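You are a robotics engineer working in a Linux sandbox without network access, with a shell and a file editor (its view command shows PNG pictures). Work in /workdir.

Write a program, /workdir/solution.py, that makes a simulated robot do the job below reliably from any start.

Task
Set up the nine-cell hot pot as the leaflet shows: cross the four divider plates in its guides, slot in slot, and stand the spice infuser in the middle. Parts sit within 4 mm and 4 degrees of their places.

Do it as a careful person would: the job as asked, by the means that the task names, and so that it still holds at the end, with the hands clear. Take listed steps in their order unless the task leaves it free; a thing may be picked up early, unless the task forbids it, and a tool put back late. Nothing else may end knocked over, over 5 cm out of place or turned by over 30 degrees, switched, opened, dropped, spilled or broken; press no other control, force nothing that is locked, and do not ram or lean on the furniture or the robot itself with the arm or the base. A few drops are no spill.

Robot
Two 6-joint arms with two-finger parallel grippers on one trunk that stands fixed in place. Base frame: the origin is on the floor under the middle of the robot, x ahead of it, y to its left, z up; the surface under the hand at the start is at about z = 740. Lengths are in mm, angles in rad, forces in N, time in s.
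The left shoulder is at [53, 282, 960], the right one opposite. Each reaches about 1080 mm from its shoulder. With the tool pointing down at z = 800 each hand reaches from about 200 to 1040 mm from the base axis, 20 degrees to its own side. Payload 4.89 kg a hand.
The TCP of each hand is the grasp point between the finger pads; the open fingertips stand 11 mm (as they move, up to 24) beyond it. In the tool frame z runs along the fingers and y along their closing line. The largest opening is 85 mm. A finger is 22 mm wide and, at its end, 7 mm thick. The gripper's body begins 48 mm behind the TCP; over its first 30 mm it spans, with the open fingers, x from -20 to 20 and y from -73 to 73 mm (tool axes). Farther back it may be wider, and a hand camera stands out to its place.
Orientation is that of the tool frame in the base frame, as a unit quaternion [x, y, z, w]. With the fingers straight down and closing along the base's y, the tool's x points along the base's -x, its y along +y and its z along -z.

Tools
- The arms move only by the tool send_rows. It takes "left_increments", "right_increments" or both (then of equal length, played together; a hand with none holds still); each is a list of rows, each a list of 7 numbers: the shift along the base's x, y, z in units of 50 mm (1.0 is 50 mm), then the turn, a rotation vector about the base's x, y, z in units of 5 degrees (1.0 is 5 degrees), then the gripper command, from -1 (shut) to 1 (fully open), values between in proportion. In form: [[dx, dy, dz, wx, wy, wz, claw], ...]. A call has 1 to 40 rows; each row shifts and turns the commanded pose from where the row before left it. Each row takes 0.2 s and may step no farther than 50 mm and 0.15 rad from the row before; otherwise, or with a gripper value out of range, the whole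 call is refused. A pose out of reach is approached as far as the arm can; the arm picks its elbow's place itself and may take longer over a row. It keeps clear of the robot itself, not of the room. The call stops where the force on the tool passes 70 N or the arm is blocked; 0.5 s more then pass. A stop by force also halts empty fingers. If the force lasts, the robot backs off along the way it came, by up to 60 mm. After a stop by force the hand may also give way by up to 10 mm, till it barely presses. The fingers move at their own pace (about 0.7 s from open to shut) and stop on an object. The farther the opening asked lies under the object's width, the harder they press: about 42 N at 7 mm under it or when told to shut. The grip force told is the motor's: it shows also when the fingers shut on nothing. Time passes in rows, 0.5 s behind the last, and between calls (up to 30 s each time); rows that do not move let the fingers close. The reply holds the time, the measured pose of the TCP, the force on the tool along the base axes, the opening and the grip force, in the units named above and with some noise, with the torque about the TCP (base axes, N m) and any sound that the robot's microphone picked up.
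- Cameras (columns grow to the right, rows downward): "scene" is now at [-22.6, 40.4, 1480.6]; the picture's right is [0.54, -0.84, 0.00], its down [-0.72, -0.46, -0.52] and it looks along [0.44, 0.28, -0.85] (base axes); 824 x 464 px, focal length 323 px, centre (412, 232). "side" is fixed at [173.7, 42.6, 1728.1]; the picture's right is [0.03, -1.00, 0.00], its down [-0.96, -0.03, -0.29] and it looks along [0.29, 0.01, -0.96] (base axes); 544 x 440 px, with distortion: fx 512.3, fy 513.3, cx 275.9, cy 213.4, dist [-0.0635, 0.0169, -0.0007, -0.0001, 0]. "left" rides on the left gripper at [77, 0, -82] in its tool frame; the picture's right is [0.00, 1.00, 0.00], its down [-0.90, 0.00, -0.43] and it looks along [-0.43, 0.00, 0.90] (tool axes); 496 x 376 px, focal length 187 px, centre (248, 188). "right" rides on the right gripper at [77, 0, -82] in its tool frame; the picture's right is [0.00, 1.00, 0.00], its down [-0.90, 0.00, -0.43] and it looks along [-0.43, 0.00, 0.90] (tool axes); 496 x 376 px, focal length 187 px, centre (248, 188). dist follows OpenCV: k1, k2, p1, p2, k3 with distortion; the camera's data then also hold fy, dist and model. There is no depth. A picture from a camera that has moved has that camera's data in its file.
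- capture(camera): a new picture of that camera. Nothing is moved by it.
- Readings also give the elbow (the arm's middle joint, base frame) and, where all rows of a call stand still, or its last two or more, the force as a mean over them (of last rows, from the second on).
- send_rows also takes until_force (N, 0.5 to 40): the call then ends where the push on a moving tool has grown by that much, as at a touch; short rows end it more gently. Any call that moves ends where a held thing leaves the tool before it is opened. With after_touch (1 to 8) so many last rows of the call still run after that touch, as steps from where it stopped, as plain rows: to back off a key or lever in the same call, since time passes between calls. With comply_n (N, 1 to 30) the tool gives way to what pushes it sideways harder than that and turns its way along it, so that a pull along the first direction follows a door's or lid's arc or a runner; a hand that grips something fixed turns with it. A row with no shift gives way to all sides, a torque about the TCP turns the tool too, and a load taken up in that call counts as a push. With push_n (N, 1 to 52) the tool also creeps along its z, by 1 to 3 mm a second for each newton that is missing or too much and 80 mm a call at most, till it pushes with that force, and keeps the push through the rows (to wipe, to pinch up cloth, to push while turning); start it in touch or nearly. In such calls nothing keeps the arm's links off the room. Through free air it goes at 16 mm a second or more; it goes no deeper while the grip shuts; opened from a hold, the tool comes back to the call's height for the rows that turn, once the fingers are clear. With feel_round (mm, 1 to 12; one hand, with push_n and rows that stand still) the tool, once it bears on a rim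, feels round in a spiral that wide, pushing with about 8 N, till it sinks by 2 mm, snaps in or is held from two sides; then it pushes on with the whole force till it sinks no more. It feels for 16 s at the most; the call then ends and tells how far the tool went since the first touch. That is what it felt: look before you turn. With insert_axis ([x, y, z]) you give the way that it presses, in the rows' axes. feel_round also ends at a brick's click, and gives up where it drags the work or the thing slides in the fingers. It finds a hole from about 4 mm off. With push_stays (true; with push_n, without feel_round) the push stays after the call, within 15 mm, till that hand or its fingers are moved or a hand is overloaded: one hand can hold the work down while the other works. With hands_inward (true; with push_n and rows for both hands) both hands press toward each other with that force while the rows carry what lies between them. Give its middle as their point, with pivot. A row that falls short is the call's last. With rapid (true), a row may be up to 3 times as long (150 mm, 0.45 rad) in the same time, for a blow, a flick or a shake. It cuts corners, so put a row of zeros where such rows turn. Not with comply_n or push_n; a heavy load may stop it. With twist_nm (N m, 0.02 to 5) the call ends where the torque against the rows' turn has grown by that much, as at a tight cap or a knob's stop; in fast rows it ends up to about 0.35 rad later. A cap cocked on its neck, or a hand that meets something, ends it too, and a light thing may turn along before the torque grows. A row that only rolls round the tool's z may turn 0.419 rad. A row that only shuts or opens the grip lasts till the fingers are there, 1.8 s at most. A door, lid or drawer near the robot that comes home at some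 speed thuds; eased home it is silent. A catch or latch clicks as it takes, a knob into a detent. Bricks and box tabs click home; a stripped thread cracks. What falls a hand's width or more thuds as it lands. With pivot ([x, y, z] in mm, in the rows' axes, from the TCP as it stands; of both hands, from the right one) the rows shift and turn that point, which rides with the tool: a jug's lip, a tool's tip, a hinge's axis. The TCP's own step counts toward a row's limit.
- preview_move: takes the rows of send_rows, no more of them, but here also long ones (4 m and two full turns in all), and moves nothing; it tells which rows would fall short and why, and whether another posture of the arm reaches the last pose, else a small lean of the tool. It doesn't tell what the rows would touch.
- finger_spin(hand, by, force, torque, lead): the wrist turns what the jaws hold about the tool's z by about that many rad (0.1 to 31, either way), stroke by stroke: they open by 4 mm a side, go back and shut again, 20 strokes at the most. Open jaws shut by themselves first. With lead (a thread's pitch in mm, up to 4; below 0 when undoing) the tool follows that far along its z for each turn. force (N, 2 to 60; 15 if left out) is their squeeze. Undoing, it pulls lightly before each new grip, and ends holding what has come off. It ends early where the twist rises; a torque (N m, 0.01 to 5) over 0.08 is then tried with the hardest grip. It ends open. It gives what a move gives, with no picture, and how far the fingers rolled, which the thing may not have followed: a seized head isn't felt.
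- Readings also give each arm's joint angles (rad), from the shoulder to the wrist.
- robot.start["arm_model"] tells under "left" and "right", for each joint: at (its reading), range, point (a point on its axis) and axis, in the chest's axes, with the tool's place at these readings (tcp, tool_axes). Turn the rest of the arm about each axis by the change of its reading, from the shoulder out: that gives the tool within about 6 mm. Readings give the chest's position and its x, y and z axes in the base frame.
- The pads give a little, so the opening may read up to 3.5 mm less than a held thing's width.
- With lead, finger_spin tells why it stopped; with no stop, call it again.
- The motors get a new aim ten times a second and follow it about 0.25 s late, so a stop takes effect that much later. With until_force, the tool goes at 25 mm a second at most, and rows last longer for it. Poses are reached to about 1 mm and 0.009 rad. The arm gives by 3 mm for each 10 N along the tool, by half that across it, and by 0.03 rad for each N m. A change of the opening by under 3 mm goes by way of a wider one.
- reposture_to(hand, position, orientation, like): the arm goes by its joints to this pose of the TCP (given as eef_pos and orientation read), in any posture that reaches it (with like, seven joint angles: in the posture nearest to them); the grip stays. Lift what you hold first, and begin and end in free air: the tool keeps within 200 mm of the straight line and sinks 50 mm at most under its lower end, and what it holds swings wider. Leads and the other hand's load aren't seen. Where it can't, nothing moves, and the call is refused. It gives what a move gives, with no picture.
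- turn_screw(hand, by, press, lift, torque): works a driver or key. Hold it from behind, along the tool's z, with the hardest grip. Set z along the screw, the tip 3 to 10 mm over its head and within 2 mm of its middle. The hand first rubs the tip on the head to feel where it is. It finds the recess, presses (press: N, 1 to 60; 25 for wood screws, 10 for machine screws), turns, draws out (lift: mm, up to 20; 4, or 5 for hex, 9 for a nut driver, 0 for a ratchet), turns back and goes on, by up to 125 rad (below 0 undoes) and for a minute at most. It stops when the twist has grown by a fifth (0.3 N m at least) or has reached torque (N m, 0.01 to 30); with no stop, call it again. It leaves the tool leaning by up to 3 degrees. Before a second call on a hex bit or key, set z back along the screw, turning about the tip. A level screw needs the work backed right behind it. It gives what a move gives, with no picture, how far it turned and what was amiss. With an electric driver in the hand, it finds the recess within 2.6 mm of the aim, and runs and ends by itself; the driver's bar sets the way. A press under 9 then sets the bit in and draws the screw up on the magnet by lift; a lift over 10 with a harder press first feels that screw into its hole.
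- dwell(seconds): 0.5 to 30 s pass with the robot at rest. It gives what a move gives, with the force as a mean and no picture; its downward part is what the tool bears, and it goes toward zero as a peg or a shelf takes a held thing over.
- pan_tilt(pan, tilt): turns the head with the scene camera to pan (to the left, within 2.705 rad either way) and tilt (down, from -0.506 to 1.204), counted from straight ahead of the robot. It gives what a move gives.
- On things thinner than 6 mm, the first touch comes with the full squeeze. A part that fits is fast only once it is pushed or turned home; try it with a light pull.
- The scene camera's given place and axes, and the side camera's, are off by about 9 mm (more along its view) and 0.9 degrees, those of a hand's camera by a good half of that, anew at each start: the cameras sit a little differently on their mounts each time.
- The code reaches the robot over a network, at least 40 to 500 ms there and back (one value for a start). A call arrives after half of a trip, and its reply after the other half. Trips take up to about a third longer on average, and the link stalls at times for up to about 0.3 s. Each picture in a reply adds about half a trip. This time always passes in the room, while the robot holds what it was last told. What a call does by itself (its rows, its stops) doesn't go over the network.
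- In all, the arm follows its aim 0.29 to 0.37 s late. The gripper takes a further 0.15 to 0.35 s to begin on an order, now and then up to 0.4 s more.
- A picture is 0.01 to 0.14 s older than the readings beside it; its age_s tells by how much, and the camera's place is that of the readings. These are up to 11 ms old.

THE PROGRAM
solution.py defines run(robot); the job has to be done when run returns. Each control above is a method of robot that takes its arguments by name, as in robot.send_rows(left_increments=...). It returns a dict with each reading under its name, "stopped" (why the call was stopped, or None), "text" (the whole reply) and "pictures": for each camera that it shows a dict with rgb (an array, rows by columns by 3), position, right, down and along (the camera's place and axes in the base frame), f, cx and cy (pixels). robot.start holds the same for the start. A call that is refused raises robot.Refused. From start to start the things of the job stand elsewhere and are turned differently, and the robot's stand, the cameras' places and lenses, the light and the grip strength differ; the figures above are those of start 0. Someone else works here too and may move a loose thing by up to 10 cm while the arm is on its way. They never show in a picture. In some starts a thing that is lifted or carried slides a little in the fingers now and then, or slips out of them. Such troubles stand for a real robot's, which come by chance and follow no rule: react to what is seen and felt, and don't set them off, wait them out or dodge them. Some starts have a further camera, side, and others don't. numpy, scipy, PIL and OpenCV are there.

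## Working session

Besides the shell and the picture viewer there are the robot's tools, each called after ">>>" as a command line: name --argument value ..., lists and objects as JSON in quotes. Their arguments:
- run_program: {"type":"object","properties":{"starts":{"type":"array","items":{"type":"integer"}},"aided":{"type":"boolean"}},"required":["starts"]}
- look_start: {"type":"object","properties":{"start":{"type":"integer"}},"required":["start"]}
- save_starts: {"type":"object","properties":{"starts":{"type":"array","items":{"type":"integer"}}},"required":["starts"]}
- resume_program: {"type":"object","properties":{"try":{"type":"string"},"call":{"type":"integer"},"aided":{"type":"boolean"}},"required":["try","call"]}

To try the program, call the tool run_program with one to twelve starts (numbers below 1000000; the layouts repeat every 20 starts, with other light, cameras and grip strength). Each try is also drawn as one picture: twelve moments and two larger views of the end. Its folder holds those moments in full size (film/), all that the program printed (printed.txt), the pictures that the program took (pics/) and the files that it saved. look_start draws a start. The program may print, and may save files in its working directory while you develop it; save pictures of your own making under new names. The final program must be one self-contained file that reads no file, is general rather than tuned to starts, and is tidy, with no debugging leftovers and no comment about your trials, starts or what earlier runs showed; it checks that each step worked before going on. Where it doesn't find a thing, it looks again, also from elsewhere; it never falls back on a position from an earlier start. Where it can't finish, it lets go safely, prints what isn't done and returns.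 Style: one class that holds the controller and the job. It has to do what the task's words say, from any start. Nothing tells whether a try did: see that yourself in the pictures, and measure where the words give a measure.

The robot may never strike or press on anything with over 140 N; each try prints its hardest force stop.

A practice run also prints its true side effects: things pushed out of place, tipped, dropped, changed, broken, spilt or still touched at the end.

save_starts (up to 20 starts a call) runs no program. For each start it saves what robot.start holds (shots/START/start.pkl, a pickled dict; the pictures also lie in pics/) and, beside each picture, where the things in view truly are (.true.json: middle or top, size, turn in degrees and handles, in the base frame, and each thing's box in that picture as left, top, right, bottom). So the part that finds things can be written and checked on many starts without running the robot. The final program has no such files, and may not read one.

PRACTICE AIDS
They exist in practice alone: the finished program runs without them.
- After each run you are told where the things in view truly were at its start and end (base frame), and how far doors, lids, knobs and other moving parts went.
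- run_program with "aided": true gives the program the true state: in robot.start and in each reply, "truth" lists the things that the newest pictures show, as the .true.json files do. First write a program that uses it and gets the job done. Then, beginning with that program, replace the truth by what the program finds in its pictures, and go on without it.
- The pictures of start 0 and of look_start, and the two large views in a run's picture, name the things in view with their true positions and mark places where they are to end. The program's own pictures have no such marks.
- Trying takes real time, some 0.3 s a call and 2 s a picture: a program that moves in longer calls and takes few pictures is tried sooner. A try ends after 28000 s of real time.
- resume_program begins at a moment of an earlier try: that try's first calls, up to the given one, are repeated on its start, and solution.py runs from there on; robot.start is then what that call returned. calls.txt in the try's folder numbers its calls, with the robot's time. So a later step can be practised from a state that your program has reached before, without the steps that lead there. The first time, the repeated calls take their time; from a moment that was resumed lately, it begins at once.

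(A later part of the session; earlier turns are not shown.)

>>> run_program --starts '[1,5,9,10,12,16,17,18,19,20,21,22]' --aided true

```text
start 1: the program ran to its end; ended at 695 s after 363 calls; force stops 0; side effects: none; picture: runs/009_start1/film.png
truly, at the start (base frame, mm): square pot middle [454.0, 155.0, 785.0], turned -89.0 degrees; divider plate middle [510.0, -70.0, 792.0], turned -13.0 degrees; divider plate middle [502.0, -105.0, 792.0], turned -13.0 degrees; divider plate middle [494.0, -141.0, 792.0], turned -13.0 degrees; divider plate middle [486.0, -176.0, 792.0], turned -13.0 degrees; spice infuser middle [445.0, 362.0, 792.0], turned 139.0 degrees; plate holder middle [498.0, -122.0, 758.0], turned -103.0 degrees; test key middle [492.0, -490.0, 811.0], slid to -0.0 (shut 0.0, open 3.0); leaflet middle [780.0, 196.0, 873.0], turned -87.0 degrees; leaflet middle [835.0, -520.0, 873.0], turned -90.0 degrees
truly, at the end (base frame, mm): square pot middle [454.0, 155.0, 785.0], turned -89.0 degrees; divider plate middle [452.0, 195.0, 784.0], turned 1.0 degrees; divider plate middle [455.0, 115.0, 784.0], turned 1.0 degrees; divider plate middle [413.0, 154.0, 784.0], turned 91.0 degrees; divider plate middle [494.0, 156.0, 784.0], turned 91.0 degrees; spice infuser middle [452.0, 155.0, 796.0], turned 138.0 degrees; plate holder middle [498.0, -123.0, 758.0], turned -103.0 degrees; leaflet middle [780.0, 196.0, 873.0], turned -87.0 degrees
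truly, parts that move: test key slides from 0 (shut) to 3 (open) mm: -0 at the start, -0 to -0 on the way, -0 at the end
SETBACK call 101 the plate is no longer where it was seen
SETBACK call 176 the plate is no longer where it was seen
SETBACK call 192 the right arm stopped: stopped in row 7 (right hand): the held thing l
The hot pot is set up.

start 5: the program ran to its end; ended at 539 s after 354 calls; force stops 0; side effects: none; picture: runs/009_start5/film.png
truly, at the start (base frame, mm): square pot middle [419.0, 59.0, 785.0], turned -87.0 degrees; divider plate middle [484.0, -149.0, 792.0], turned 12.0 degrees; divider plate middle [491.0, -185.0, 792.0], turned 12.0 degrees; divider plate middle [499.0, -220.0, 792.0], turned 12.0 degrees; divider plate middle [506.0, -255.0, 792.0], turned 12.0 degrees; spice infuser middle [346.0, 297.0, 792.0], turned 72.0 degrees; leaflet middle [796.0, 55.0, 873.0], turned -97.0 degrees; test key middle [492.0, -590.0, 811.0], slid to -0.0 (shut 0.0, open 3.0); leaflet middle [835.0, -620.0, 873.0], turned -90.0 degrees; plate holder middle [495.0, -201.0, 758.0], turned -78.0 degrees; blue lane button middle [521.0, -744.0, 764.0], turned -90.0 degrees
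truly, at the end (base frame, mm): square pot middle [420.0, 59.0, 785.0], turned -87.0 degrees; divider plate middle [418.0, 99.0, 784.0], turned 3.0 degrees; divider plate middle [422.0, 19.0, 784.0], turned 3.0 degrees; divider plate middle [379.0, 56.0, 784.0], turned 93.0 degrees; divider plate middle [459.0, 60.0, 784.0], turned 93.0 degrees; spice infuser middle [417.0, 59.0, 796.0], turned 67.0 degrees; plate holder middle [496.0, -203.0, 758.0], turned -79.0 degrees; leaflet middle [796.0, 55.0, 873.0], turned -97.0 degrees
truly, parts that move: test key slides from 0 (shut) to 3 (open) mm: -0 at the start, -0 to -0 on the way, -0 at the end
The hot pot is set up.

start 9: the program ran to its end; ended at 553 s after 334 calls; force stops 0; side effects: none; picture: runs/009_start9/film.png
truly, at the start (base frame, mm): square pot middle [416.0, 170.0, 785.0], turned -90.0 degrees; divider plate middle [391.0, -69.0, 792.0], turned 3.0 degrees; divider plate middle [393.0, -105.0, 792.0], turned 3.0 degrees; divider plate middle [395.0, -141.0, 792.0], turned 3.0 degrees; divider plate middle [397.0, -177.0, 792.0], turned 3.0 degrees; spice infuser middle [517.0, 367.0, 792.0], turned 126.0 degrees; leaflet middle [733.0, 199.0, 873.0], turned -82.0 degrees; test key middle [442.0, -490.0, 811.0], slid to -0.0 (shut 0.0, open 3.0); leaflet middle [785.0, -520.0, 873.0], turned -90.0 degrees; plate holder middle [394.0, -121.0, 758.0], turned -87.0 degrees
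truly, at the end (base frame, mm): 
truly, parts that move: test key slides from 0 (shut) to 3 (open) mm: -0 at the start, -0 to -0 on the way, -0 at the end
The hot pot is set up.

start 10: the program ran to its end; ended at 486 s after 354 calls; force stops 0; side effects: none; picture: runs/009_start10/film.png
truly, at the start (base frame, mm): square pot middle [402.0, 160.0, 785.0], turned -86.0 degrees; divider plate middle [391.0, -45.0, 792.0], turned -9.0 degrees; divider plate middle [386.0, -80.0, 792.0], turned -9.0 degrees; divider plate middle [380.0, -116.0, 792.0], turned -9.0 degrees; divider plate middle [375.0, -151.0, 792.0], turned -9.0 degrees; spice infuser middle [346.0, 383.0, 792.0], turned -77.0 degrees; leaflet middle [744.0, 192.0, 873.0], turned -94.0 degrees; plate holder middle [383.0, -97.0, 758.0], turned -99.0 degrees; test key middle [442.0, -490.0, 811.0], slid to -0.0 (shut 0.0, open 3.0); leaflet middle [785.0, -520.0, 873.0], turned -90.0 degrees
truly, at the end (base frame, mm): square pot middle [401.0, 160.0, 785.0], turned -86.0 degrees; divider plate middle [398.0, 200.0, 784.0], turned 4.0 degrees; divider plate middle [403.0, 120.0, 784.0], turned 4.0 degrees; divider plate middle [361.0, 159.0, 784.0], turned 93.0 degrees; divider plate middle [441.0, 163.0, 784.0], turned 93.0 degrees; spice infuser middle [399.0, 159.0, 796.0], turned -77.0 degrees; plate holder middle [383.0, -98.0, 758.0], turned -98.0 degrees; leaflet middle [744.0, 192.0, 873.0], turned -94.0 degrees
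truly, parts that move: test key slides from 0 (shut) to 3 (open) mm: -0 at the start, -0 to -0 on the way, -0 at the end
The hot pot is set up.

start 12: the program ran to its end; ended at 504 s after 345 calls; force stops 0; side effects: hp basket on the floor; picture: runs/009_start12/film.png
truly, at the start (base frame, mm): square pot middle [445.0, 174.0, 785.0], turned -90.0 degrees; divider plate middle [381.0, -25.0, 792.0], turned -4.0 degrees; divider plate middle [378.0, -61.0, 792.0], turned -4.0 degrees; divider plate middle [376.0, -97.0, 792.0], turned -4.0 degrees; divider plate middle [374.0, -133.0, 792.0], turned -4.0 degrees; spice infuser middle [334.0, 384.0, 792.0], turned -80.0 degrees; leaflet middle [710.0, 164.0, 873.0], turned -92.0 degrees; plate holder middle [377.0, -78.0, 758.0], turned -94.0 degrees; test key middle [442.0, -490.0, 811.0], slid to -0.0 (shut 0.0, open 3.0)
truly, at the end (base frame, mm): square pot middle [445.0, 174.0, 785.0], turned -90.0 degrees; divider plate middle [444.0, 214.0, 784.0], turned 0.0 degrees; divider plate middle [444.0, 134.0, 784.0], turned 0.0 degrees; divider plate middle [404.0, 173.0, 784.0], turned 90.0 degrees; divider plate middle [485.0, 174.0, 784.0], turned 90.0 degrees; spice infuser middle [305.0, 77.0, 33.0], turned -142.0 degrees; test key middle [442.0, -490.0, 811.0], slid to -0.0 (shut 0.0, open 3.0); leaflet middle [785.0, -520.0, 873.0], turned -90.0 degrees; blue lane button middle [471.0, -644.0, 764.0], turned -90.0 degrees
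truly, parts that move: test key slides from 0 (shut) to 3 (open) mm: -0 at the start, -0 to -0 on the way, -0 at the end
SETBACK call 312 the left arm stopped: stopped in row 10 (left hand): the held thing le
SETBACK call 325 the infuser was not found
SETBACK call 335 the infuser was not found
SETBACK call 345 the infuser was not found
Not done: the infuser

start 16: the program ran to its end; ended at 495 s after 352 calls; force stops 0; side effects: none; picture: runs/009_start16/film.png
truly, at the start (base frame, mm): square pot middle [447.0, 175.0, 785.0], turned -84.0 degrees; divider plate middle [483.0, -71.0, 792.0], turned -7.0 degrees; divider plate middle [479.0, -107.0, 792.0], turned -7.0 degrees; divider plate middle [475.0, -143.0, 792.0], turned -7.0 degrees; divider plate middle [471.0, -179.0, 792.0], turned -7.0 degrees; spice infuser middle [419.0, 387.0, 792.0], turned 61.0 degrees; leaflet middle [762.0, 122.0, 873.0], turned -94.0 degrees; test key middle [492.0, -490.0, 811.0], slid to -0.0 (shut 0.0, open 3.0); plate holder middle [477.0, -124.0, 758.0], turned -97.0 degrees; leaflet middle [835.0, -520.0, 873.0], turned -90.0 degrees
truly, at the end (base frame, mm): 
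truly, parts that move: test key slides from 0 (shut) to 3 (open) mm: -0 at the start, -0 to -0 on the way, -0 at the end
The hot pot is set up.

start 17: the program ran to its end; ended at 534 s after 333 calls; force stops 0; side effects: none; picture: runs/009_start17/film.png
truly, at the start (base frame, mm): square pot middle [415.0, 163.0, 785.0], turned -94.0 degrees; divider plate middle [346.0, -47.0, 792.0], turned 16.0 degrees; divider plate middle [356.0, -81.0, 792.0], turned 16.0 degrees; divider plate middle [366.0, -116.0, 792.0], turned 16.0 degrees; divider plate middle [376.0, -151.0, 792.0], turned 16.0 degrees; spice infuser middle [439.0, 369.0, 792.0], turned -161.0 degrees; leaflet middle [695.0, 64.0, 873.0], turned -86.0 degrees; plate holder middle [361.0, -97.0, 758.0], turned -74.0 degrees; test key middle [442.0, -490.0, 811.0], slid to -0.0 (shut 0.0, open 3.0)
truly, at the end (base frame, mm): 
truly, parts that move: test key slides from 0 (shut) to 3 (open) mm: -0 at the start, -0 to -0 on the way, -0 at the end
SETBACK call 99 the plate is no longer where it was seen
The hot pot is set up.

start 18: the program ran to its end; ended at 478 s after 335 calls; force stops 0; side effects: none; picture: runs/009_start18/film.png
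truly, at the start (base frame, mm): square pot middle [516.0, 70.0, 785.0], turned -90.0 degrees; divider plate middle [459.0, -146.0, 792.0], turned 20.0 degrees; divider plate middle [471.0, -180.0, 792.0], turned 20.0 degrees; divider plate middle [483.0, -214.0, 792.0], turned 20.0 degrees; divider plate middle [495.0, -248.0, 792.0], turned 20.0 degrees; spice infuser middle [514.0, 281.0, 792.0], turned 138.0 degrees; test key middle [542.0, -590.0, 811.0], slid to -0.0 (shut 0.0, open 3.0); leaflet middle [808.0, 27.0, 873.0], turned -82.0 degrees; leaflet middle [885.0, -620.0, 873.0], turned -90.0 degrees; plate holder middle [476.0, -196.0, 758.0], turned -70.0 degrees
truly, at the end (base frame, mm): square pot middle [516.0, 70.0, 785.0], turned -90.0 degrees; divider plate middle [516.0, 111.0, 784.0], turned 0.0 degrees; divider plate middle [516.0, 31.0, 784.0], turned 0.0 degrees; divider plate middle [476.0, 71.0, 784.0], turned 90.0 degrees; divider plate middle [556.0, 71.0, 784.0], turned 90.0 degrees; spice infuser middle [515.0, 70.0, 796.0], turned 138.0 degrees; plate holder middle [476.0, -196.0, 758.0], turned -70.0 degrees; leaflet middle [808.0, 27.0, 873.0], turned -82.0 degrees
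truly, parts that move: test key slides from 0 (shut) to 3 (open) mm: -0 at the start, -0 to -0 on the way, -0 at the end
The hot pot is set up.

start 19: the program ran to its end; ended at 562 s after 335 calls; force stops 0; side effects: none; picture: runs/009_start19/film.png
truly, at the start (base frame, mm): square pot middle [374.0, 155.0, 785.0], turned -89.0 degrees; divider plate middle [466.0, -55.0, 792.0], turned -17.0 degrees; divider plate middle [456.0, -90.0, 792.0], turned -17.0 degrees; divider plate middle [445.0, -124.0, 792.0], turned -17.0 degrees; divider plate middle [435.0, -159.0, 792.0], turned -17.0 degrees; spice infuser middle [366.0, 368.0, 792.0], turned -57.0 degrees; leaflet middle [724.0, 163.0, 873.0], turned -87.0 degrees; leaflet middle [785.0, -520.0, 873.0], turned -90.0 degrees; test key middle [442.0, -490.0, 811.0], slid to -0.0 (shut 0.0, open 3.0); plate holder middle [451.0, -106.0, 758.0], turned -107.0 degrees
truly, at the end (base frame, mm): square pot middle [374.0, 155.0, 785.0], turned -89.0 degrees; divider plate middle [373.0, 194.0, 784.0], turned 1.0 degrees; divider plate middle [375.0, 114.0, 784.0], turned 1.0 degrees; divider plate middle [334.0, 153.0, 784.0], turned 91.0 degrees; divider plate middle [414.0, 155.0, 784.0], turned 91.0 degrees; spice infuser middle [372.0, 155.0, 796.0], turned -57.0 degrees; plate holder middle [450.0, -107.0, 758.0], turned -107.0 degrees; leaflet middle [724.0, 163.0, 873.0], turned -87.0 degrees
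truly, parts that move: test key slides from 0 (shut) to 3 (open) mm: -0 at the start, -0 to -0 on the way, -0 at the end
The hot pot is set up.

start 20: the program ran to its end; ended at 680 s after 394 calls; force stops 0; side effects: none; picture: runs/009_start20/film.png
truly, at the start (base frame, mm): square pot middle [419.0, 160.0, 785.0], turned -91.0 degrees; divider plate middle [422.0, -37.0, 792.0], turned -4.0 degrees; divider plate middle [419.0, -73.0, 792.0], turned -4.0 degrees; divider plate middle [416.0, -109.0, 792.0], turned -4.0 degrees; divider plate middle [414.0, -145.0, 792.0], turned -4.0 degrees; spice infuser middle [375.0, 374.0, 792.0], turned -179.0 degrees; leaflet middle [729.0, 117.0, 873.0], turned -76.0 degrees; plate holder middle [418.0, -89.0, 758.0], turned -94.0 degrees; test key middle [442.0, -490.0, 811.0], slid to -0.0 (shut 0.0, open 3.0)
truly, at the end (base frame, mm): square pot middle [419.0, 160.0, 785.0], turned -91.0 degrees; divider plate middle [419.0, 200.0, 784.0], turned -1.0 degrees; divider plate middle [419.0, 120.0, 784.0], turned -1.0 degrees; divider plate middle [379.0, 160.0, 784.0], turned 89.0 degrees; divider plate middle [459.0, 160.0, 784.0], turned 89.0 degrees; spice infuser middle [418.0, 159.0, 796.0], turned -178.0 degrees; plate holder middle [418.0, -90.0, 758.0], turned -95.0 degrees; leaflet middle [729.0, 117.0, 873.0], turned -76.0 degrees
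truly, parts that move: test key slides from 0 (shut) to 3 (open) mm: -0 at the start, -0 to -0 on the way, -0 at the end
The hot pot is set up.

start 21: the program ran to its end; ended at 697 s after 375 calls; force stops 0; side effects: none; picture: runs/009_start21/film.png
truly, at the start (base frame, mm): square pot middle [454.0, 155.0, 785.0], turned -89.0 degrees; divider plate middle [510.0, -70.0, 792.0], turned -13.0 degrees; divider plate middle [502.0, -105.0, 792.0], turned -13.0 degrees; divider plate middle [494.0, -140.0, 792.0], turned -13.0 degrees; divider plate middle [486.0, -175.0, 792.0], turned -13.0 degrees; spice infuser middle [445.0, 362.0, 792.0], turned 139.0 degrees; leaflet middle [835.0, -520.0, 873.0], turned -90.0 degrees; test key middle [492.0, -490.0, 811.0], slid to -0.0 (shut 0.0, open 3.0); leaflet middle [779.0, 196.0, 873.0], turned -87.0 degrees; plate holder middle [498.0, -121.0, 758.0], turned -103.0 degrees; blue lane button middle [521.0, -644.0, 764.0], turned -90.0 degrees
truly, at the end (base frame, mm): square pot middle [454.0, 155.0, 785.0], turned -89.0 degrees; divider plate middle [452.0, 195.0, 784.0], turned 2.0 degrees; divider plate middle [455.0, 115.0, 784.0], turned 2.0 degrees; divider plate middle [414.0, 153.0, 784.0], turned 91.0 degrees; divider plate middle [494.0, 155.0, 784.0], turned 91.0 degrees; spice infuser middle [454.0, 154.0, 796.0], turned 139.0 degrees; plate holder middle [498.0, -122.0, 758.0], turned -103.0 degrees; leaflet middle [779.0, 196.0, 873.0], turned -87.0 degrees
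truly, parts that move: test key slides from 0 (shut) to 3 (open) mm: -0 at the start, -0 to -0 on the way, -0 at the end
SETBACK call 106 the plate is no longer where it was seen
SETBACK call 186 the plate is no longer where it was seen
SETBACK call 264 the plate is no longer where it was seen
The hot pot is set up.

start 22: the program ran to its end; ended at 445 s after 330 calls; force stops 0; side effects: none; picture: runs/009_start22/film.png
truly, at the start (base frame, mm): square pot middle [381.0, 155.0, 785.0], turned -92.0 degrees; divider plate middle [327.0, -43.0, 792.0], turned 7.0 degrees; divider plate middle [331.0, -78.0, 792.0], turned 7.0 degrees; divider plate middle [336.0, -114.0, 792.0], turned 7.0 degrees; divider plate middle [340.0, -150.0, 792.0], turned 7.0 degrees; spice infuser middle [437.0, 361.0, 792.0], turned -154.0 degrees; leaflet middle [724.0, 147.0, 873.0], turned -99.0 degrees; test key middle [442.0, -490.0, 811.0], slid to -0.0 (shut 0.0, open 3.0); plate holder middle [333.0, -95.0, 758.0], turned -83.0 degrees; leaflet middle [785.0, -520.0, 873.0], turned -90.0 degrees
truly, at the end (base frame, mm): square pot middle [381.0, 155.0, 785.0], turned -92.0 degrees; divider plate middle [382.0, 195.0, 784.0], turned -2.0 degrees; divider plate middle [380.0, 115.0, 784.0], turned -2.0 degrees; divider plate middle [340.0, 157.0, 784.0], turned 88.0 degrees; divider plate middle [420.0, 154.0, 784.0], turned 88.0 degrees; spice infuser middle [380.0, 154.0, 796.0], turned -154.0 degrees; plate holder middle [334.0, -96.0, 758.0], turned -84.0 degrees; leaflet middle [724.0, 147.0, 873.0], turned -99.0 degrees
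truly, parts that move: test key slides from 0 (shut) to 3 (open) mm: -0 at the start, -0 to -0 on the way, -0 at the end
The hot pot is set up.
```

```bash
cd /workdir && ls && wc -l src/*.py && cat src/core.py
```

```text
aided_v1.py
build.py
dev.py
dv.py
ev.py
geo.py
lib_explore.py
mont.py
pics
runs
shots
solution.py
src
start0
t1.py
t10.py
t11.py
t12.py
t13.py
t14.py
t15.py
t16.py
t2.py
t3.py
t4.py
t5.py
t6.py
t7.py
t8.py
t9.py
tmp
tr.py
  728 src/core.py
   57 src/debug.py
  264 src/vis.py
 1049 total
"""Set up the nine-cell hot pot: four crossed divider plates, then the spice infuser in the middle.

Poses are 4 x 4 matrices in the base frame, in mm; angles are in degrees. Things are found by
laying edge models of them over the pictures. One hand works while the other one's camera watches.
"""
from types import SimpleNamespace

import cv2
import numpy as np
from scipy.spatial.transform import Rotation

TABLE = 740.0
RIM, FLOOR = 90.4, 4.0
PLATE_X, PLATE_Z = 118.5, 40.0
INFUSER_Z = 52.0
DOWN = np.diag([-1.0, 1.0, -1.0, 1.0])
OTHER = {"left": "right", "right": "left"}


def frame(position=(0, 0, 0), yaw=0.0, pitch=0.0, roll=0.0):
    pose = np.eye(4)
    pose[:3, :3] = Rotation.from_euler("ZYX", [yaw, pitch, roll], degrees=True).as_matrix()
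    pose[:3, 3] = position
    return pose


def tool(position, yaw=0.0, lean=0.0):
    """A hand pose with the fingers down, or leaning towards yaw; the camera is on the side away from yaw."""
    return frame(position, yaw, -lean) @ DOWN


def sight(target, yaw, lean, distance):
    """The hand pose whose camera has the target in the middle of its free view."""
    return tool(target, yaw, lean) @ frame((.09 * distance - 77, 0, 82 - distance))


def raised(pose, height):
    return frame((0, 0, height)) @ pose


def nudge(steps):
    """Poses from rows of shift and rotation vector."""
    steps = np.asarray(steps, float)
    poses = np.tile(np.eye(4), steps.shape[:-1] + (1, 1))
    turns = Rotation.from_rotvec(steps[..., 3:].reshape(-1, 3), degrees=True).as_matrix()
    poses[..., :3, :3] = turns.reshape(steps.shape[:-1] + (3, 3))
    poses[..., :3, 3] = steps[..., :3]
    return poses


def offset(origin, pose):
    """Shift and rotation vector of a pose in the axes of another."""
    local = np.linalg.inv(origin) @ pose
    return np.r_[local[:3, 3], Rotation.from_matrix(local[:3, :3]).as_rotvec(degrees=True)]


def yaw_of(pose):
    return np.degrees(np.arctan2(-pose[0, 1], pose[1, 1]))


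def wrap(angle, period):
    return (angle + period / 2) % period - period / 2


def line(start, end, count):
    """Edge points are rows of position and tangent."""
    start, end = np.array(start, float), np.array(end, float)
    points = start + np.outer((np.arange(count) + .5) / count, end - start)
    return np.hstack([points, np.tile((end - start) / np.linalg.norm(end - start), (count, 1))])


def arc(centre, radius, count, sweep=360.0):
    angle = np.radians((np.arange(count) + .5) / count * sweep)
    cos, sin, zero = np.cos(angle), np.sin(angle), np.zeros(count)
    return np.hstack([centre + radius * np.c_[cos, sin, zero], np.sign(sweep) * np.c_[-sin, cos, zero]])


def moved(edges, pose):
    return np.hstack([edges[:, :3] @ pose[:3, :3].T + pose[:3, 3], edges[:, 3:] @ pose[:3, :3].T])


def pot_model(count):
    """A model maps camera positions in its own axes to edge points and their weights. The pot's is its flange."""
    parts = []
    for half, radius, z in ((121.56, 21.75, RIM - .1), (135.0, 35.05, RIM + .5)):
        flat = half - radius
        side = np.vstack([line((half, -flat, z), (half, flat, z), count), arc((flat, flat, z), radius, count // 4, 90)])
        parts += [moved(side, frame(yaw=90 * k)) for k in range(4)]
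    edges = np.vstack(parts)
    outward = np.cross(edges[:, 3:], [0, 0, 1])

    def model(eye):
        slant = np.abs(eye @ outward.T - (edges[:, :3] * outward).sum(1)) / np.maximum(eye[:, 2:] - RIM, 1)
        return edges, np.clip(3.5 - 3.5 * slant, .15, 1)
    return model


def plate_model(slots, count, holes):
    """A 2 mm plate in the x-z plane with its slots opening towards z (slots = 1) or away from it (-1).

    Its holes are "rings" of edge points or "spots", which are points without a tangent."""
    x, z = PLATE_X, PLATE_Z
    corners = [(x, 6 - z), (x, z - 6), (x - 6, z), (45, z), (41.6, z - 6), (41.6, 0), (38.4, 0), (38.4, z - 6), (35, z)]
    corners += [(-a, b) for a, b in corners[::-1]] + [(6 - x, -z), (x - 6, -z)]
    parts = []
    for start, end in zip(corners, corners[1:] + corners[:1]):
        run, rise = np.abs(np.subtract(end, start))
        points = round(np.hypot(run * .6, rise) * count / (2 * z))
        parts += [line((*start, 0), (*end, 0), points)] if points else []
    outline = sum(map(len, parts))
    for along in (0, 16, -16, 64, -64, 80, -80, 96, -96):
        for up in np.array([-21, 0, 21]) - .8 * slots:
            parts.append(arc((along, up, 0), 2.3, 6, -360) if holes == "rings" else [[along, up, 0, 0, 0, 0]])
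    edges = moved(np.vstack(parts), frame(roll=90)).astype(np.float32)
    outward = np.cross(edges[:, 3:], [0, -1, 0]).astype(np.float32) * [1, 1, slots]
    edges *= [1, 1, slots] * 2
    rims = (np.arange(len(edges)) < outline) & (np.abs(np.abs(edges[:, 0]) - 40) > 2)
    faces = 1 - 2 * (np.arange(len(edges)) % 2)
    strength = np.where(np.arange(len(edges)) < outline, 1, .3)

    def model(eye):
        hidden = eye @ outward.T < (edges[:, :3] * outward).sum(1)
        face = np.minimum(1, 1.8 * np.abs(eye[:, 1:2]) / np.linalg.norm(eye, axis=1, keepdims=True))
        shown = np.repeat(edges[None], len(eye), 0)
        shown[..., 1] = np.where(hidden, 1, faces) * np.sign(eye[:, 1:2]) * edges[:, 3:].any(1)
        return shown, strength * np.where(rims & ~hidden, 1, face)
    return model


def lines_model(lines, count):
    edges = np.vstack([line(start, end, count) for start, end in lines])
    return lambda eye: (edges, np.ones(len(edges)))


def infuser_model(count):
    """Rings (radius, z, the end from which all of it shows) and the outlines of body and knob, about z."""
    rings = ((32.7, 16, 1, count), (10.6, 51, 1, count // 2), (10.6, 30.5, 0, count // 2), (32, -52, -1, count))
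    circles = np.vstack([arc((0, 0, z), radius, points) for radius, z, _, points in rings]).astype(np.float32)
    ends = np.concatenate([np.full(points, end) for _, _, end, points in rings])
    walls = [(32, z) for z in np.linspace(-46, 6, count // 4)] + [(10.6, z) for z in np.linspace(35, 47, count // 8)]
    radius, height = np.array(walls * 2).T
    side = np.repeat([-1, 1], len(walls))

    def model(eye):
        reach = np.hypot(eye[:, :1], eye[:, 1:2]) + 1e-6
        angle = np.arctan2(eye[:, 1:2], eye[:, :1]) + side * np.arccos(np.minimum(radius / reach, 1))
        outline = np.zeros((len(eye), len(side), 6), np.float32)
        outline[..., 0], outline[..., 1] = radius * np.cos(angle), radius * np.sin(angle)
        outline[..., 2], outline[..., 5] = height, 1
        sideways = np.minimum(1, 1.5 * np.maximum(reach - radius, 0) / (np.abs(eye[:, 2:]) + 1))
        facing = eye[:, :2] @ circles[:, :2].T > (circles[:, :2] ** 2).sum(1)
        whole = (eye[:, 2:] - circles[:, 2]) * ends > 0
        edges = np.concatenate([np.broadcast_to(circles, (len(eye),) + circles.shape), outline], 1)
        return edges, np.hstack([np.where(whole, 1, .5 * facing), sideways])
    return model


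def grid(low, high, step, turns=(np.eye(4),)):
    """Poses at every grid point between two corners, each with every one of the turns."""
    places = np.stack(np.meshgrid(*[np.arange(a, b + .01, step) for a, b in zip(low, high)]), -1).reshape(-1, 3)
    poses = np.repeat(np.array(turns, np.float32), len(places), 0)
    poses[:, :3, 3] += np.tile(places, (len(turns), 1))
    return poses


def peaks(poses, scores, count, apart):
    """The best poses that differ from each other."""
    order = np.argsort(-scores)[:20000]
    kept = []
    while len(order) and len(kept) < count:
        kept.append(order[0])
        gaps = np.abs((poses[order, :3] - poses[order[0], :3]) * [100, 30, 30, 1]).max((1, 2))
        order = order[gaps > apart]
    return poses[kept].astype(float)


POT, ROUGH_POT = pot_model(16), pot_model(4)
PLATE = {slots: plate_model(slots, 12, "spots") for slots in (1, -1)}
FINE_PLATE = {slots: plate_model(slots, 16, "rings") for slots in (1, -1)}
ROUGH_PLATE = plate_model(1, 4, "spots")
SLOTS = {slots: lines_model([((x, 0, 3 * slots), (x, 0, 37 * slots)) for x in (-41.6, -38.4, 38.4, 41.6)], 8)
         for slots in (1, -1)}
TOP_EDGE = lines_model([((x - 30, y, PLATE_Z), (x + 30, y, PLATE_Z)) for x in (-78, 0, 78) for y in (-1, 1)], 6)
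INFUSER, ROUGH_INFUSER = infuser_model(32), infuser_model(16)


class HotPot:
    """The controller and the job. A step that fails its check raises RuntimeError."""

    def __init__(self, robot):
        self.robot = robot
        self.state = dict(robot.start)
        self.opening = {hand: self.gap(hand) for hand in OTHER}
        self.mount = {camera: np.zeros(6) for camera in ("left", "right", "scene")}
        self.random = np.random.default_rng(0)
        self.pot = self.rack = None
        self.source = {}

    # ---------------------------------------------------------------- arms

    def pose(self, hand):
        pose = frame(self.state[hand + "_eef_pos"])
        pose[:3, :3] = Rotation.from_quat(self.state[hand + "_orientation"]).as_matrix()
        return pose

    def gap(self, hand):
        return self.state[hand + "_finger_gap"]

    def wrench(self, hand):
        return np.r_[self.state[hand + "_ft_force"], self.state[hand + "_wrist_torque"]]

    def send(self, hand, steps, **options):
        claw = float(np.clip(self.opening[hand] / 42.5 - 1, -1, 1))
        rows = [(np.asarray(step) / ([50] * 3 + [5] * 3)).tolist() + [claw] for step in steps]
        for first in range(0, len(rows), 40):
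            self.state.update(self.robot.send_rows(**{hand + "_increments": rows[first:first + 40]}, **options))
            if self.state["stopped"]:
                return False
        return True

    def move(self, hand, goal, pace=45.0, rest=2, touch=None):
        """Go straight to the goal at no more than pace mm a row. False if a touch ended the move."""
        start = self.pose(hand)
        spin = yaw_of(goal) - yaw_of(start)
        if abs(start[2, 1]) > .9 or abs(goal[2, 1]) > .9:
            spin = 0.0
        tilt = Rotation.from_matrix(frame(yaw=-spin)[:3, :3] @ goal[:3, :3] @ start[:3, :3].T).as_rotvec()
        shift = goal[:3, 3] - start[:3, 3]
        length = max(np.linalg.norm(shift) / pace, (abs(spin) + np.degrees(np.linalg.norm(tilt))) / 7.5)
        share = np.linspace(0, 1, int(length) + 2)
        if length > 2 and not touch:
            share = np.cumsum(np.r_[0, .3, .7, np.ones(int(length)), .7, .3]) / (int(length) + 2)
        turns = Rotation.from_euler("z", share[:, None] * spin, degrees=True) * Rotation.from_rotvec(np.outer(share, tilt))
        steps = np.c_[np.outer(np.diff(share), shift), (turns[1:] * turns[:-1].inv()).as_rotvec(degrees=True)]
        if touch:
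            return self.send(hand, steps, until_force=touch)
        if not self.send(hand, np.vstack([steps, np.zeros((rest, 6))])):
            raise RuntimeError(f"the {hand} arm stopped: {self.state['stopped']}")
        return True

    def settle(self, hand, goal, within=.7):
        for _ in range(3):
            miss = offset(goal, self.pose(hand))
            if np.abs(miss[:3]).max() < within and np.abs(miss[3:]).max() < .4:
                break
            self.move(hand, goal, rest=1)

    def grip(self, hand, opening):
        self.opening[hand] = opening
        self.send(hand, np.zeros((1, 6)))
        self.send(hand, np.zeros((2, 6)))

    def rise(self, hand, height, pace=30.0):
        pose = self.pose(hand)
        if pose[2, 3] < height - 2:
            self.move(hand, raised(pose, height - pose[2, 3]), pace, rest=0)

    def park(self, hand):
        side = 1 if hand == "left" else -1
        self.rise(hand, 1060)
        self.opening[hand] = 10
        self.move(hand, tool((520, 90 + 440 * side, 1100), -30 - 30 * side), rest=0)

    def watch(self, hand):
        """Take the post from which the hand's camera sees the other hand at work over the pot."""
        centre = self.pot[:3, 3]
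        post = tool(centre + (112, 112, 305), -135, 42) if hand == "left" else tool(centre + (0, -190, 270), 90, 40)
        if np.abs(offset(post, self.pose(hand))).max() > 8:
            self.opening[hand] = 10
            self.rise(hand, 1000)
            self.move(hand, post)

    # ---------------------------------------------------------------- pictures

    def look(self, camera):
        """A new picture, with maps of edge direction (as doubled angles) at three degrees of blur."""
        picture = self.robot.capture(camera=camera)["pictures"][camera]
        pose = frame(picture["position"])
        pose[:3, :3] = Rotation.from_matrix(np.array([picture[k] for k in ("right", "down", "along")]).T).as_matrix()
        image = cv2.GaussianBlur(picture["rgb"].astype(np.float32), (0, 0), .7)
        rows, cols = np.indices(image.shape[:2])
        clear = (rows > 2) & (cols > 2) & (rows < image.shape[0] - 3) & (cols < image.shape[1] - 3)
        if camera in OTHER:
            across, down = np.abs(cols - picture["cx"]) / picture["f"], (rows - picture["cy"]) / picture["f"]
            gap = self.gap(camera)
            finger = (down > .08) & (across < .19 + .0062 * gap)
            link = down > .31 + .7 * np.maximum(0, across - .4 - .006 * gap)
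            clear &= ~(finger | link) | ((across < .004 * gap - .02) & (down < .5))
        gx, gy = cv2.Scharr(image, -1, 1, 0, scale=1 / 32), cv2.Scharr(image, -1, 0, 1, scale=1 / 32)
        field = np.dstack([(gx * gx - gy * gy).mean(2), (2 * gx * gy).mean(2)])
        slope = np.sqrt(np.linalg.norm(field, axis=2)) + 1e-6
        noise = np.percentile(slope[clear], 30)
        field *= (clear / slope / (cv2.GaussianBlur(slope, (0, 0), 2.0) + 2 * noise + .3))[..., None]
        grey = cv2.GaussianBlur(image.mean(2), (0, 0), .9)
        xx, yy, xy = (cv2.Sobel(grey, -1, *order, scale=.25) for order in ((2, 0), (0, 2), (1, 1)))
        spots = np.sqrt(np.maximum(xx * yy - xy * xy - .05 * (xx + yy) ** 2, 0))
        spots = spots / (spots + 3 * cv2.GaussianBlur(spots, (0, 0), 5) + noise + .1)
        field = np.dstack([field, 2.5 * clear * (spots - cv2.GaussianBlur(spots, (0, 0), 3.5))]).astype(np.float32)
        fields = [field] + [cv2.GaussianBlur(field, (0, 0), blur) * np.float32(gain)
                            for blur, gain in ((1.3, (1.35, 1.35, 2.2)), (3.0, (2.3, 2.3, 5)))]
        return SimpleNamespace(camera=camera, pose=pose, focal=picture["f"], image=image, clear=clear, noise=noise,
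                               centre=np.float32([picture["cx"], picture["cy"]]) - .5,
                               fields=[np.dstack([f, clear]) for f in fields])

    def project(self, view, model, poses, mount=None):
        """Pixels, directions in the picture and weights of a model's edge points at each of the poses."""
< truncated lines 344-473 >
...), (0, 0, 200), (-90, 0, 200), (-90, 15, 350)):
            self.move(hand, sight(self.pot[:3, 3] + (0, 0, RIM), yaw, lean, distance))
            views.append(self.look(hand))
        pot, share = self.calibrate(views, (20, 20, .7, 0, 0, 5), (6, 6, 6, .6, .6, .6))
        if share < .68:
            raise RuntimeError(f"the {hand} camera's views of the pot do not agree")
        self.pot = pot

    def survey(self):
        """Find the pot and learn how each camera sits on its mount."""
        self.park("left")
        self.park("right")
        scene = self.spot_pot()
        self.calibrate_hand("right")
        self.calibrate([scene], np.zeros(6), (8, 8, 8, .8, .8, .8))
        self.park("right")
        self.calibrate_hand("left")

    def track_pot(self, views):
        """Measure the pot anew. True if it is still about where it was."""
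        pot, share = self.refine(views, POT, self.pot, (3, 3, 0, 0, 0, 1))
        if share < .6:
            poses = self.pot @ grid((-130, -130, 0), (130, 130, 0), 6, [frame(yaw=yaw) for yaw in range(-45, 45, 4)])
            pot = self.search(views, POT, poses, (3, 3, 0, 0, 0, 1.5), 2, 16, ROUGH_POT)[0][0]
            pot, share = self.refine(views, POT, pot, (3, 3, 0, 0, 0, 1))
            if share < .5:
                raise RuntimeError("the pot is not in view")
        change = offset(self.pot, pot)
        self.pot = pot
        return np.abs(change).max() < 5

    # ---------------------------------------------------------------- the plates

    def place_of(self, index):
        """Where a plate belongs: the first two run front to back with their slots up, the others across them."""
        return self.pot @ frame(yaw=90 * (index // 2)) @ frame((0, 40 - 80 * (index % 2), FLOOR + PLATE_Z))

    def overview(self, hand):
        """Look into the pot from above with this hand and from the side with the other one."""
        for _ in range(3):
            self.watch(OTHER[hand])
            self.rise(hand, 940)
            yaw = 90 * (yaw_of(self.pose(hand)) > 45)
            self.move(hand, sight(self.pot[:3, 3] + (0, 0, RIM), yaw, 0, 240))
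            views = [self.look(hand), self.look(OTHER[hand])]
            if self.track_pot(views[:1]):
                return views
        raise RuntimeError("the pot does not stay put")

    def is_seated(self, views, index):
        place = self.place_of(index)
        plate = self.refine(views, TOP_EDGE, place, (0, 1, 3, 0, 1, .3), (2.5, 1.5))[0]
        return self.support(views, TOP_EDGE, plate[None])[0] > .55 and abs(offset(place, plate)[2]) < 4

    def find_plate(self, slots):
        centre = self.pot[:3, 3] + (0, -240, 52) if self.rack is None else self.rack[:3, 3]
        yaw = 0 if self.rack is None else yaw_of(self.rack)
        views = []
        for turn, lean, distance in ((0, 3, 290), (-75, 32, 280)):
            self.move("right", sight(centre, yaw + turn, lean, distance))
            views.append(self.look("right"))
        plate = self.locate_plate(views, centre, slots)
        if plate is None:
            raise RuntimeError("no plate found")
        return plate, views

    def locate_plate(self, views, centre, slots):
        """The clearest plate that stands in the holder with its slots the wanted way up."""
        centre = np.r_[centre[:2], self.pot[2, 3] + 52]
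        poses = grid(centre - (200, 180, 0), centre + (200, 160, 0), 4, [frame(yaw=a) for a in np.arange(-60, 60, 2.5)])
        poses = peaks(poses, self.support(views, ROUGH_PLATE, poses, 1), 150, 7)
        poses = self.climb(views, ROUGH_PLATE, poses, (2.5, 1.5, 0, 1, 0, .7), (1, 0), 20)[0]
        poses, scores = self.climb(views, PLATE[slots], poses[:60], (2, 1, 0, 1, 0, .4), (0, 0), 20)
        seen = []
        for pose in poses[scores > .3]:
            if all(abs(offset(other, pose)[1]) > 15 for other in seen):
                seen.append(pose)
                plate, share = self.refine(views, FINE_PLATE[slots], pose, (2, 2, .5, 1.5, .3, 1))
                right_way, wrong_way = (self.support(views, SLOTS[way], plate[None])[0] for way in (slots, -slots))
                self.note("plate", plate, share, right_way, wrong_way, self.support(views, PLATE[slots], pose[None])[0])
                if share > .45 and right_way > wrong_way + .1:
                    return plate
        return None

    def pick_plate(self, slots):
        """Pinch a loose plate at the middle of its upper edge and lift it clear. Returns its pose in the hand."""
        self.opening["right"] = 22
        plate, views = self.find_plate(slots)
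        self.rack = plate
        self.move("right", plate @ frame((-20, 0, PLATE_Z + 55)) @ DOWN)
        near = self.look("right")
        if self.refine([near], FINE_PLATE[slots], plate, (1, 1, 0, .5, 0, .3))[1] < .4:
            raise RuntimeError("the plate is no longer where it was seen")
        plate = self.refine(views + [near], FINE_PLATE[slots], plate, (2, 2, .5, 1.5, .3, 1))[0]
        hold = self.take("right", plate, plate @ frame((0, 0, PLATE_Z - 12)) @ DOWN, 42, (1, 4))
        self.move("right", self.pose("right") @ frame((0, 0, -35)), 8, rest=0)
        self.rise("right", self.pot[2, 3] + RIM + 96, 18)
        return frame((hold[0, 3], 0, hold[2, 3])) @ DOWN

    def take(self, hand, thing, grasp, run_in, widths):
        """Run in along the fingers, ready to stop at a touch, and shut them. Returns the thing's pose in the hand."""
        self.move(hand, grasp @ frame((0, 0, -run_in)))
        if not self.move(hand, grasp, 5, touch=6):
            raise RuntimeError("the fingers met something on their way in")
        self.settle(hand, grasp)
        hold = np.linalg.inv(self.pose(hand)) @ thing
        self.source[hand] = grasp
        self.grip(hand, 0)
        self.check_hold(hand, *widths)
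        return hold

    def let_go(self, hand):
        """Put down what the hand may still hold where it took it, and lift the hand clear."""
        if self.opening[hand] == 0:
            self.send(hand, np.zeros((2, 6)))
        if self.opening[hand] == 0 and self.gap(hand) > 1:
            source = self.source[hand]
            if np.linalg.norm(offset(source, self.pose(hand))[:2]) > 10:
                self.rise(hand, self.pot[2, 3] + RIM + 126, 10)
                self.move(hand, raised(source, self.pose(hand)[2, 3] - source[2, 3]), 25)
            self.move(hand, raised(source, -3), 4, touch=5)
        if self.opening[hand] == 0:
            self.grip(hand, self.gap(hand) + 20)
        self.rise(hand, 960, 15)

    def check_hold(self, hand, least, most):
        if not least < self.gap(hand) < most:
            raise RuntimeError(f"the {hand} hand does not hold the part")

    def inspect_plate(self, view, hold, slots):
        """See how the plate sits in the fingers now."""
        hand = self.pose("right")
        poses = hand @ hold @ grid((-20, 0, -24), (20, 0, 16), 2, [frame(pitch=pitch) for pitch in range(-10, 11)])
        found, scores = self.search([view], PLATE[slots], poses, (1, 0, 1, 0, .5, 0))
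        plate, share = self.refine([view], FINE_PLATE[slots], found[0], (3, 0, 3, 0, 2, 0), (2, 1.5, 1.2))
        return np.linalg.inv(hand) @ plate

    def feed(self, hand, hold, place):
        """Lower the held plate into its guides in small steps, giving way to what it touches. True at the floor."""
        release = np.linalg.inv(hold)
        self.move(hand, raised(place, 90) @ release, 12)
        self.settle(hand, raised(place, 90) @ release, .5)
        self.send(hand, np.zeros((4, 6)))
        tare = self.wrench(hand)
        shift, push, stuck = np.zeros(6), 0.0, 0
        for _ in range(90):
            height = offset(place, self.pose(hand) @ hold)[2]
            entering = height > 76
            step = 1.3 if entering else 2.0 if height < 6 else 3.0
            if entering and push > 1.8:
                step = -.7
            self.move(hand, place @ nudge(shift + (0, 0, height - step, 0, 0, 0)) @ release, rest=0)
            self.check_hold(hand, 1, 4)
            force, torque = (self.wrench(hand) - tare).reshape(2, 3) @ place[:3, :3]
            push = force[2]
            self.note("feed %.1f" % height, shift[[0, 1, 5]], force.round(1), torque)
            if entering and abs(torque[1]) > .09:
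                shift[0] += .6 * np.sign(torque[1])
            shift[:2] += np.clip(.15 * (force[:2] - np.clip(force[:2], -1.2, 1.2)), -.6, .6)
            shift[5] += np.clip(1.0 * (torque[2] - np.clip(torque[2], -.08, .08)), -.2, .2)
            if push > 9:
                return height < 20
        return False

    def note(self, *values):
        pass

    def set_plate(self, index):
        slots = 1 if index < 2 else -1
        hold = self.pick_plate(slots)
        for _ in range(6):
            self.move("right", raised(self.place_of(index), 114) @ np.linalg.inv(hold), 25)
            self.check_hold("right", 1, 4)
            if not self.track_pot([self.look("right")]):
                self.watch("left")
                continue
            hold = self.inspect_plate(self.look("left"), hold, slots)
            if self.feed("right", hold, self.place_of(index)):
                break
            self.move("right", raised(self.place_of(index), 100) @ np.linalg.inv(hold), 6)
        else:
            raise RuntimeError("the plate did not go into its guides")
        self.move("right", raised(self.pose("right"), 1.5), rest=0)
        self.grip("right", 22)
        self.rise("right", 900, 15)

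    # ---------------------------------------------------------------- the infuser

    def middle(self):
        return frame(self.pot[:3, 3] + (0, 0, FLOOR + INFUSER_Z))

    def standing_infuser(self, views, centre, reach, step):
        """The upright infuser within reach of a place, on the table or in the pot, or None."""
        centre = np.r_[centre[:2], self.pot[2, 3] + INFUSER_Z + 2]
        poses = grid(centre - (reach, reach, 0), centre + (reach, reach, 0), step)
        found, scores = self.search(views, INFUSER, poses, (2, 2, 0, 0, 0, 0), rough=ROUGH_INFUSER)
        infuser = found[0]
        in_pot = np.abs(offset(self.pot, infuser)[:2]).max() < 120
        infuser[2, 3] = self.pot[2, 3] + INFUSER_Z + FLOOR * in_pot
        return self.refine(views, INFUSER, infuser, (3, 3, 0, 0, 0, 0))[0] if scores[0] > .5 else None

    def find_infuser(self):
        self.park("left")
        self.park("right")
        infuser = self.standing_infuser([self.scene_view()], self.pot[:3, 3] + (0, 100, 0), 300, 4)
        if infuser is None:
            raise RuntimeError("the infuser was not found")
        self.watch("right")
        self.move("left", sight(infuser[:3, 3], 0, 0, 260))
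        infuser = self.standing_infuser([self.look("left")], infuser[:3, 3], 130, 3)
        if infuser is None:
            raise RuntimeError("the infuser was not found")
        return infuser

    def pick_infuser(self, infuser):
        """Take the infuser by its knob, after a last look from close by. Returns its pose in the hand."""
        self.opening["left"] = 50
        for _ in range(3):
            self.move("left", tool(infuser[:3, 3] + (-30, 0, INFUSER_Z + 45)))
            before, infuser = infuser, self.standing_infuser([self.look("left")], infuser[:3, 3], 120, 3)
            if infuser is None:
                break
            if np.abs(offset(before, infuser)[:2]).max() < 8:
                hold = self.take("left", infuser, tool(infuser[:3, 3] + (0, 0, INFUSER_Z - 2)), 30, (18, 25))
                return frame((hold[0, 3], 0, hold[2, 3])) @ DOWN
        raise RuntimeError("the infuser is no longer where it was seen")

    def set_infuser(self, infuser):
        """Stand the infuser in the middle cell; from within that cell it is only lifted a little."""
        hold = self.pick_infuser(self.find_infuser() if infuser is None else infuser)
        if infuser is None:
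            self.rise("left", self.pot[2, 3] + RIM + 2 * INFUSER_Z + 22, 18)
            for _ in range(3):
                self.move("left", raised(self.middle(), 108) @ np.linalg.inv(hold), 25)
                self.check_hold("left", 18, 25)
                views = [self.look("left"), self.look("right")]
                if self.track_pot(views[:1]):
                    break
                self.watch("right")
            poses = self.pose("left") @ hold @ grid((-9, 0, -15), (9, 0, 6), 3, [frame(pitch=a) for a in range(-12, 13, 2)])
            held = self.search(views, INFUSER, poses, (1.5, 0, 1.5, 0, 1, 0))[0][0]
            hold = np.linalg.inv(self.pose("left")) @ self.refine(views, INFUSER, held, (3, 0, 3, 0, 2, 0))[0]
            self.move("left", raised(self.middle(), 88) @ np.linalg.inv(hold), 12)
            self.settle("left", raised(self.middle(), 88) @ np.linalg.inv(hold))
            if not self.move("left", raised(self.middle(), 16) @ np.linalg.inv(hold), 5, touch=4):
                if offset(self.middle(), self.pose("left") @ hold)[2] > 25:
                    raise RuntimeError("the infuser did not enter the middle cell")
        else:
            self.move("left", raised(self.pose("left"), 6), 4)
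        over = raised(self.middle(), offset(self.middle(), self.pose("left") @ hold)[2]) @ np.linalg.inv(hold)
        self.settle("left", over, .5)
        self.move("left", raised(self.middle(), -8) @ np.linalg.inv(hold), 1.5, touch=3)
        self.check_hold("left", 18, 25)
        self.grip("left", 50)
        self.rise("left", 900, 15)

    # ---------------------------------------------------------------- the job

    def next_step(self):
        """See what is still missing and do the first of it. Returns what was missing."""
        if not self.surveyed:
            self.survey()
            self.surveyed = True
        views = self.overview("right" if self.missing[0] != "the infuser" else "left")
        plates = [index for index in range(4) if not self.is_seated(views, index)]
        infuser = self.standing_infuser(views, self.pot[:3, 3], 12, 2)
        centred = infuser is not None and np.linalg.norm(offset(self.middle(), infuser)[:2]) < 2.2
        self.missing = [f"plate {index + 1}" for index in plates] + ["the infuser"] * (not centred)
        if plates:
            self.watch("left")
            self.set_plate(plates[0])
        elif not centred:
            self.set_infuser(infuser)

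    def work(self):
        self.surveyed = False
        self.missing = [f"plate {index + 1}" for index in range(4)] + ["the infuser"]
        setbacks = 0
        for _ in range(14):
            try:
                self.next_step()
            except RuntimeError as setback:
                self.note("SETBACK", setback)
                setbacks += 1
                for hand in OTHER:
                    self.let_go(hand)
            if not self.missing or setbacks > 3:
                break
        print("Not done: " + ", ".join(self.missing) if self.missing else "The hot pot is set up.")


def run(robot):
    HotPot(robot).work()
```

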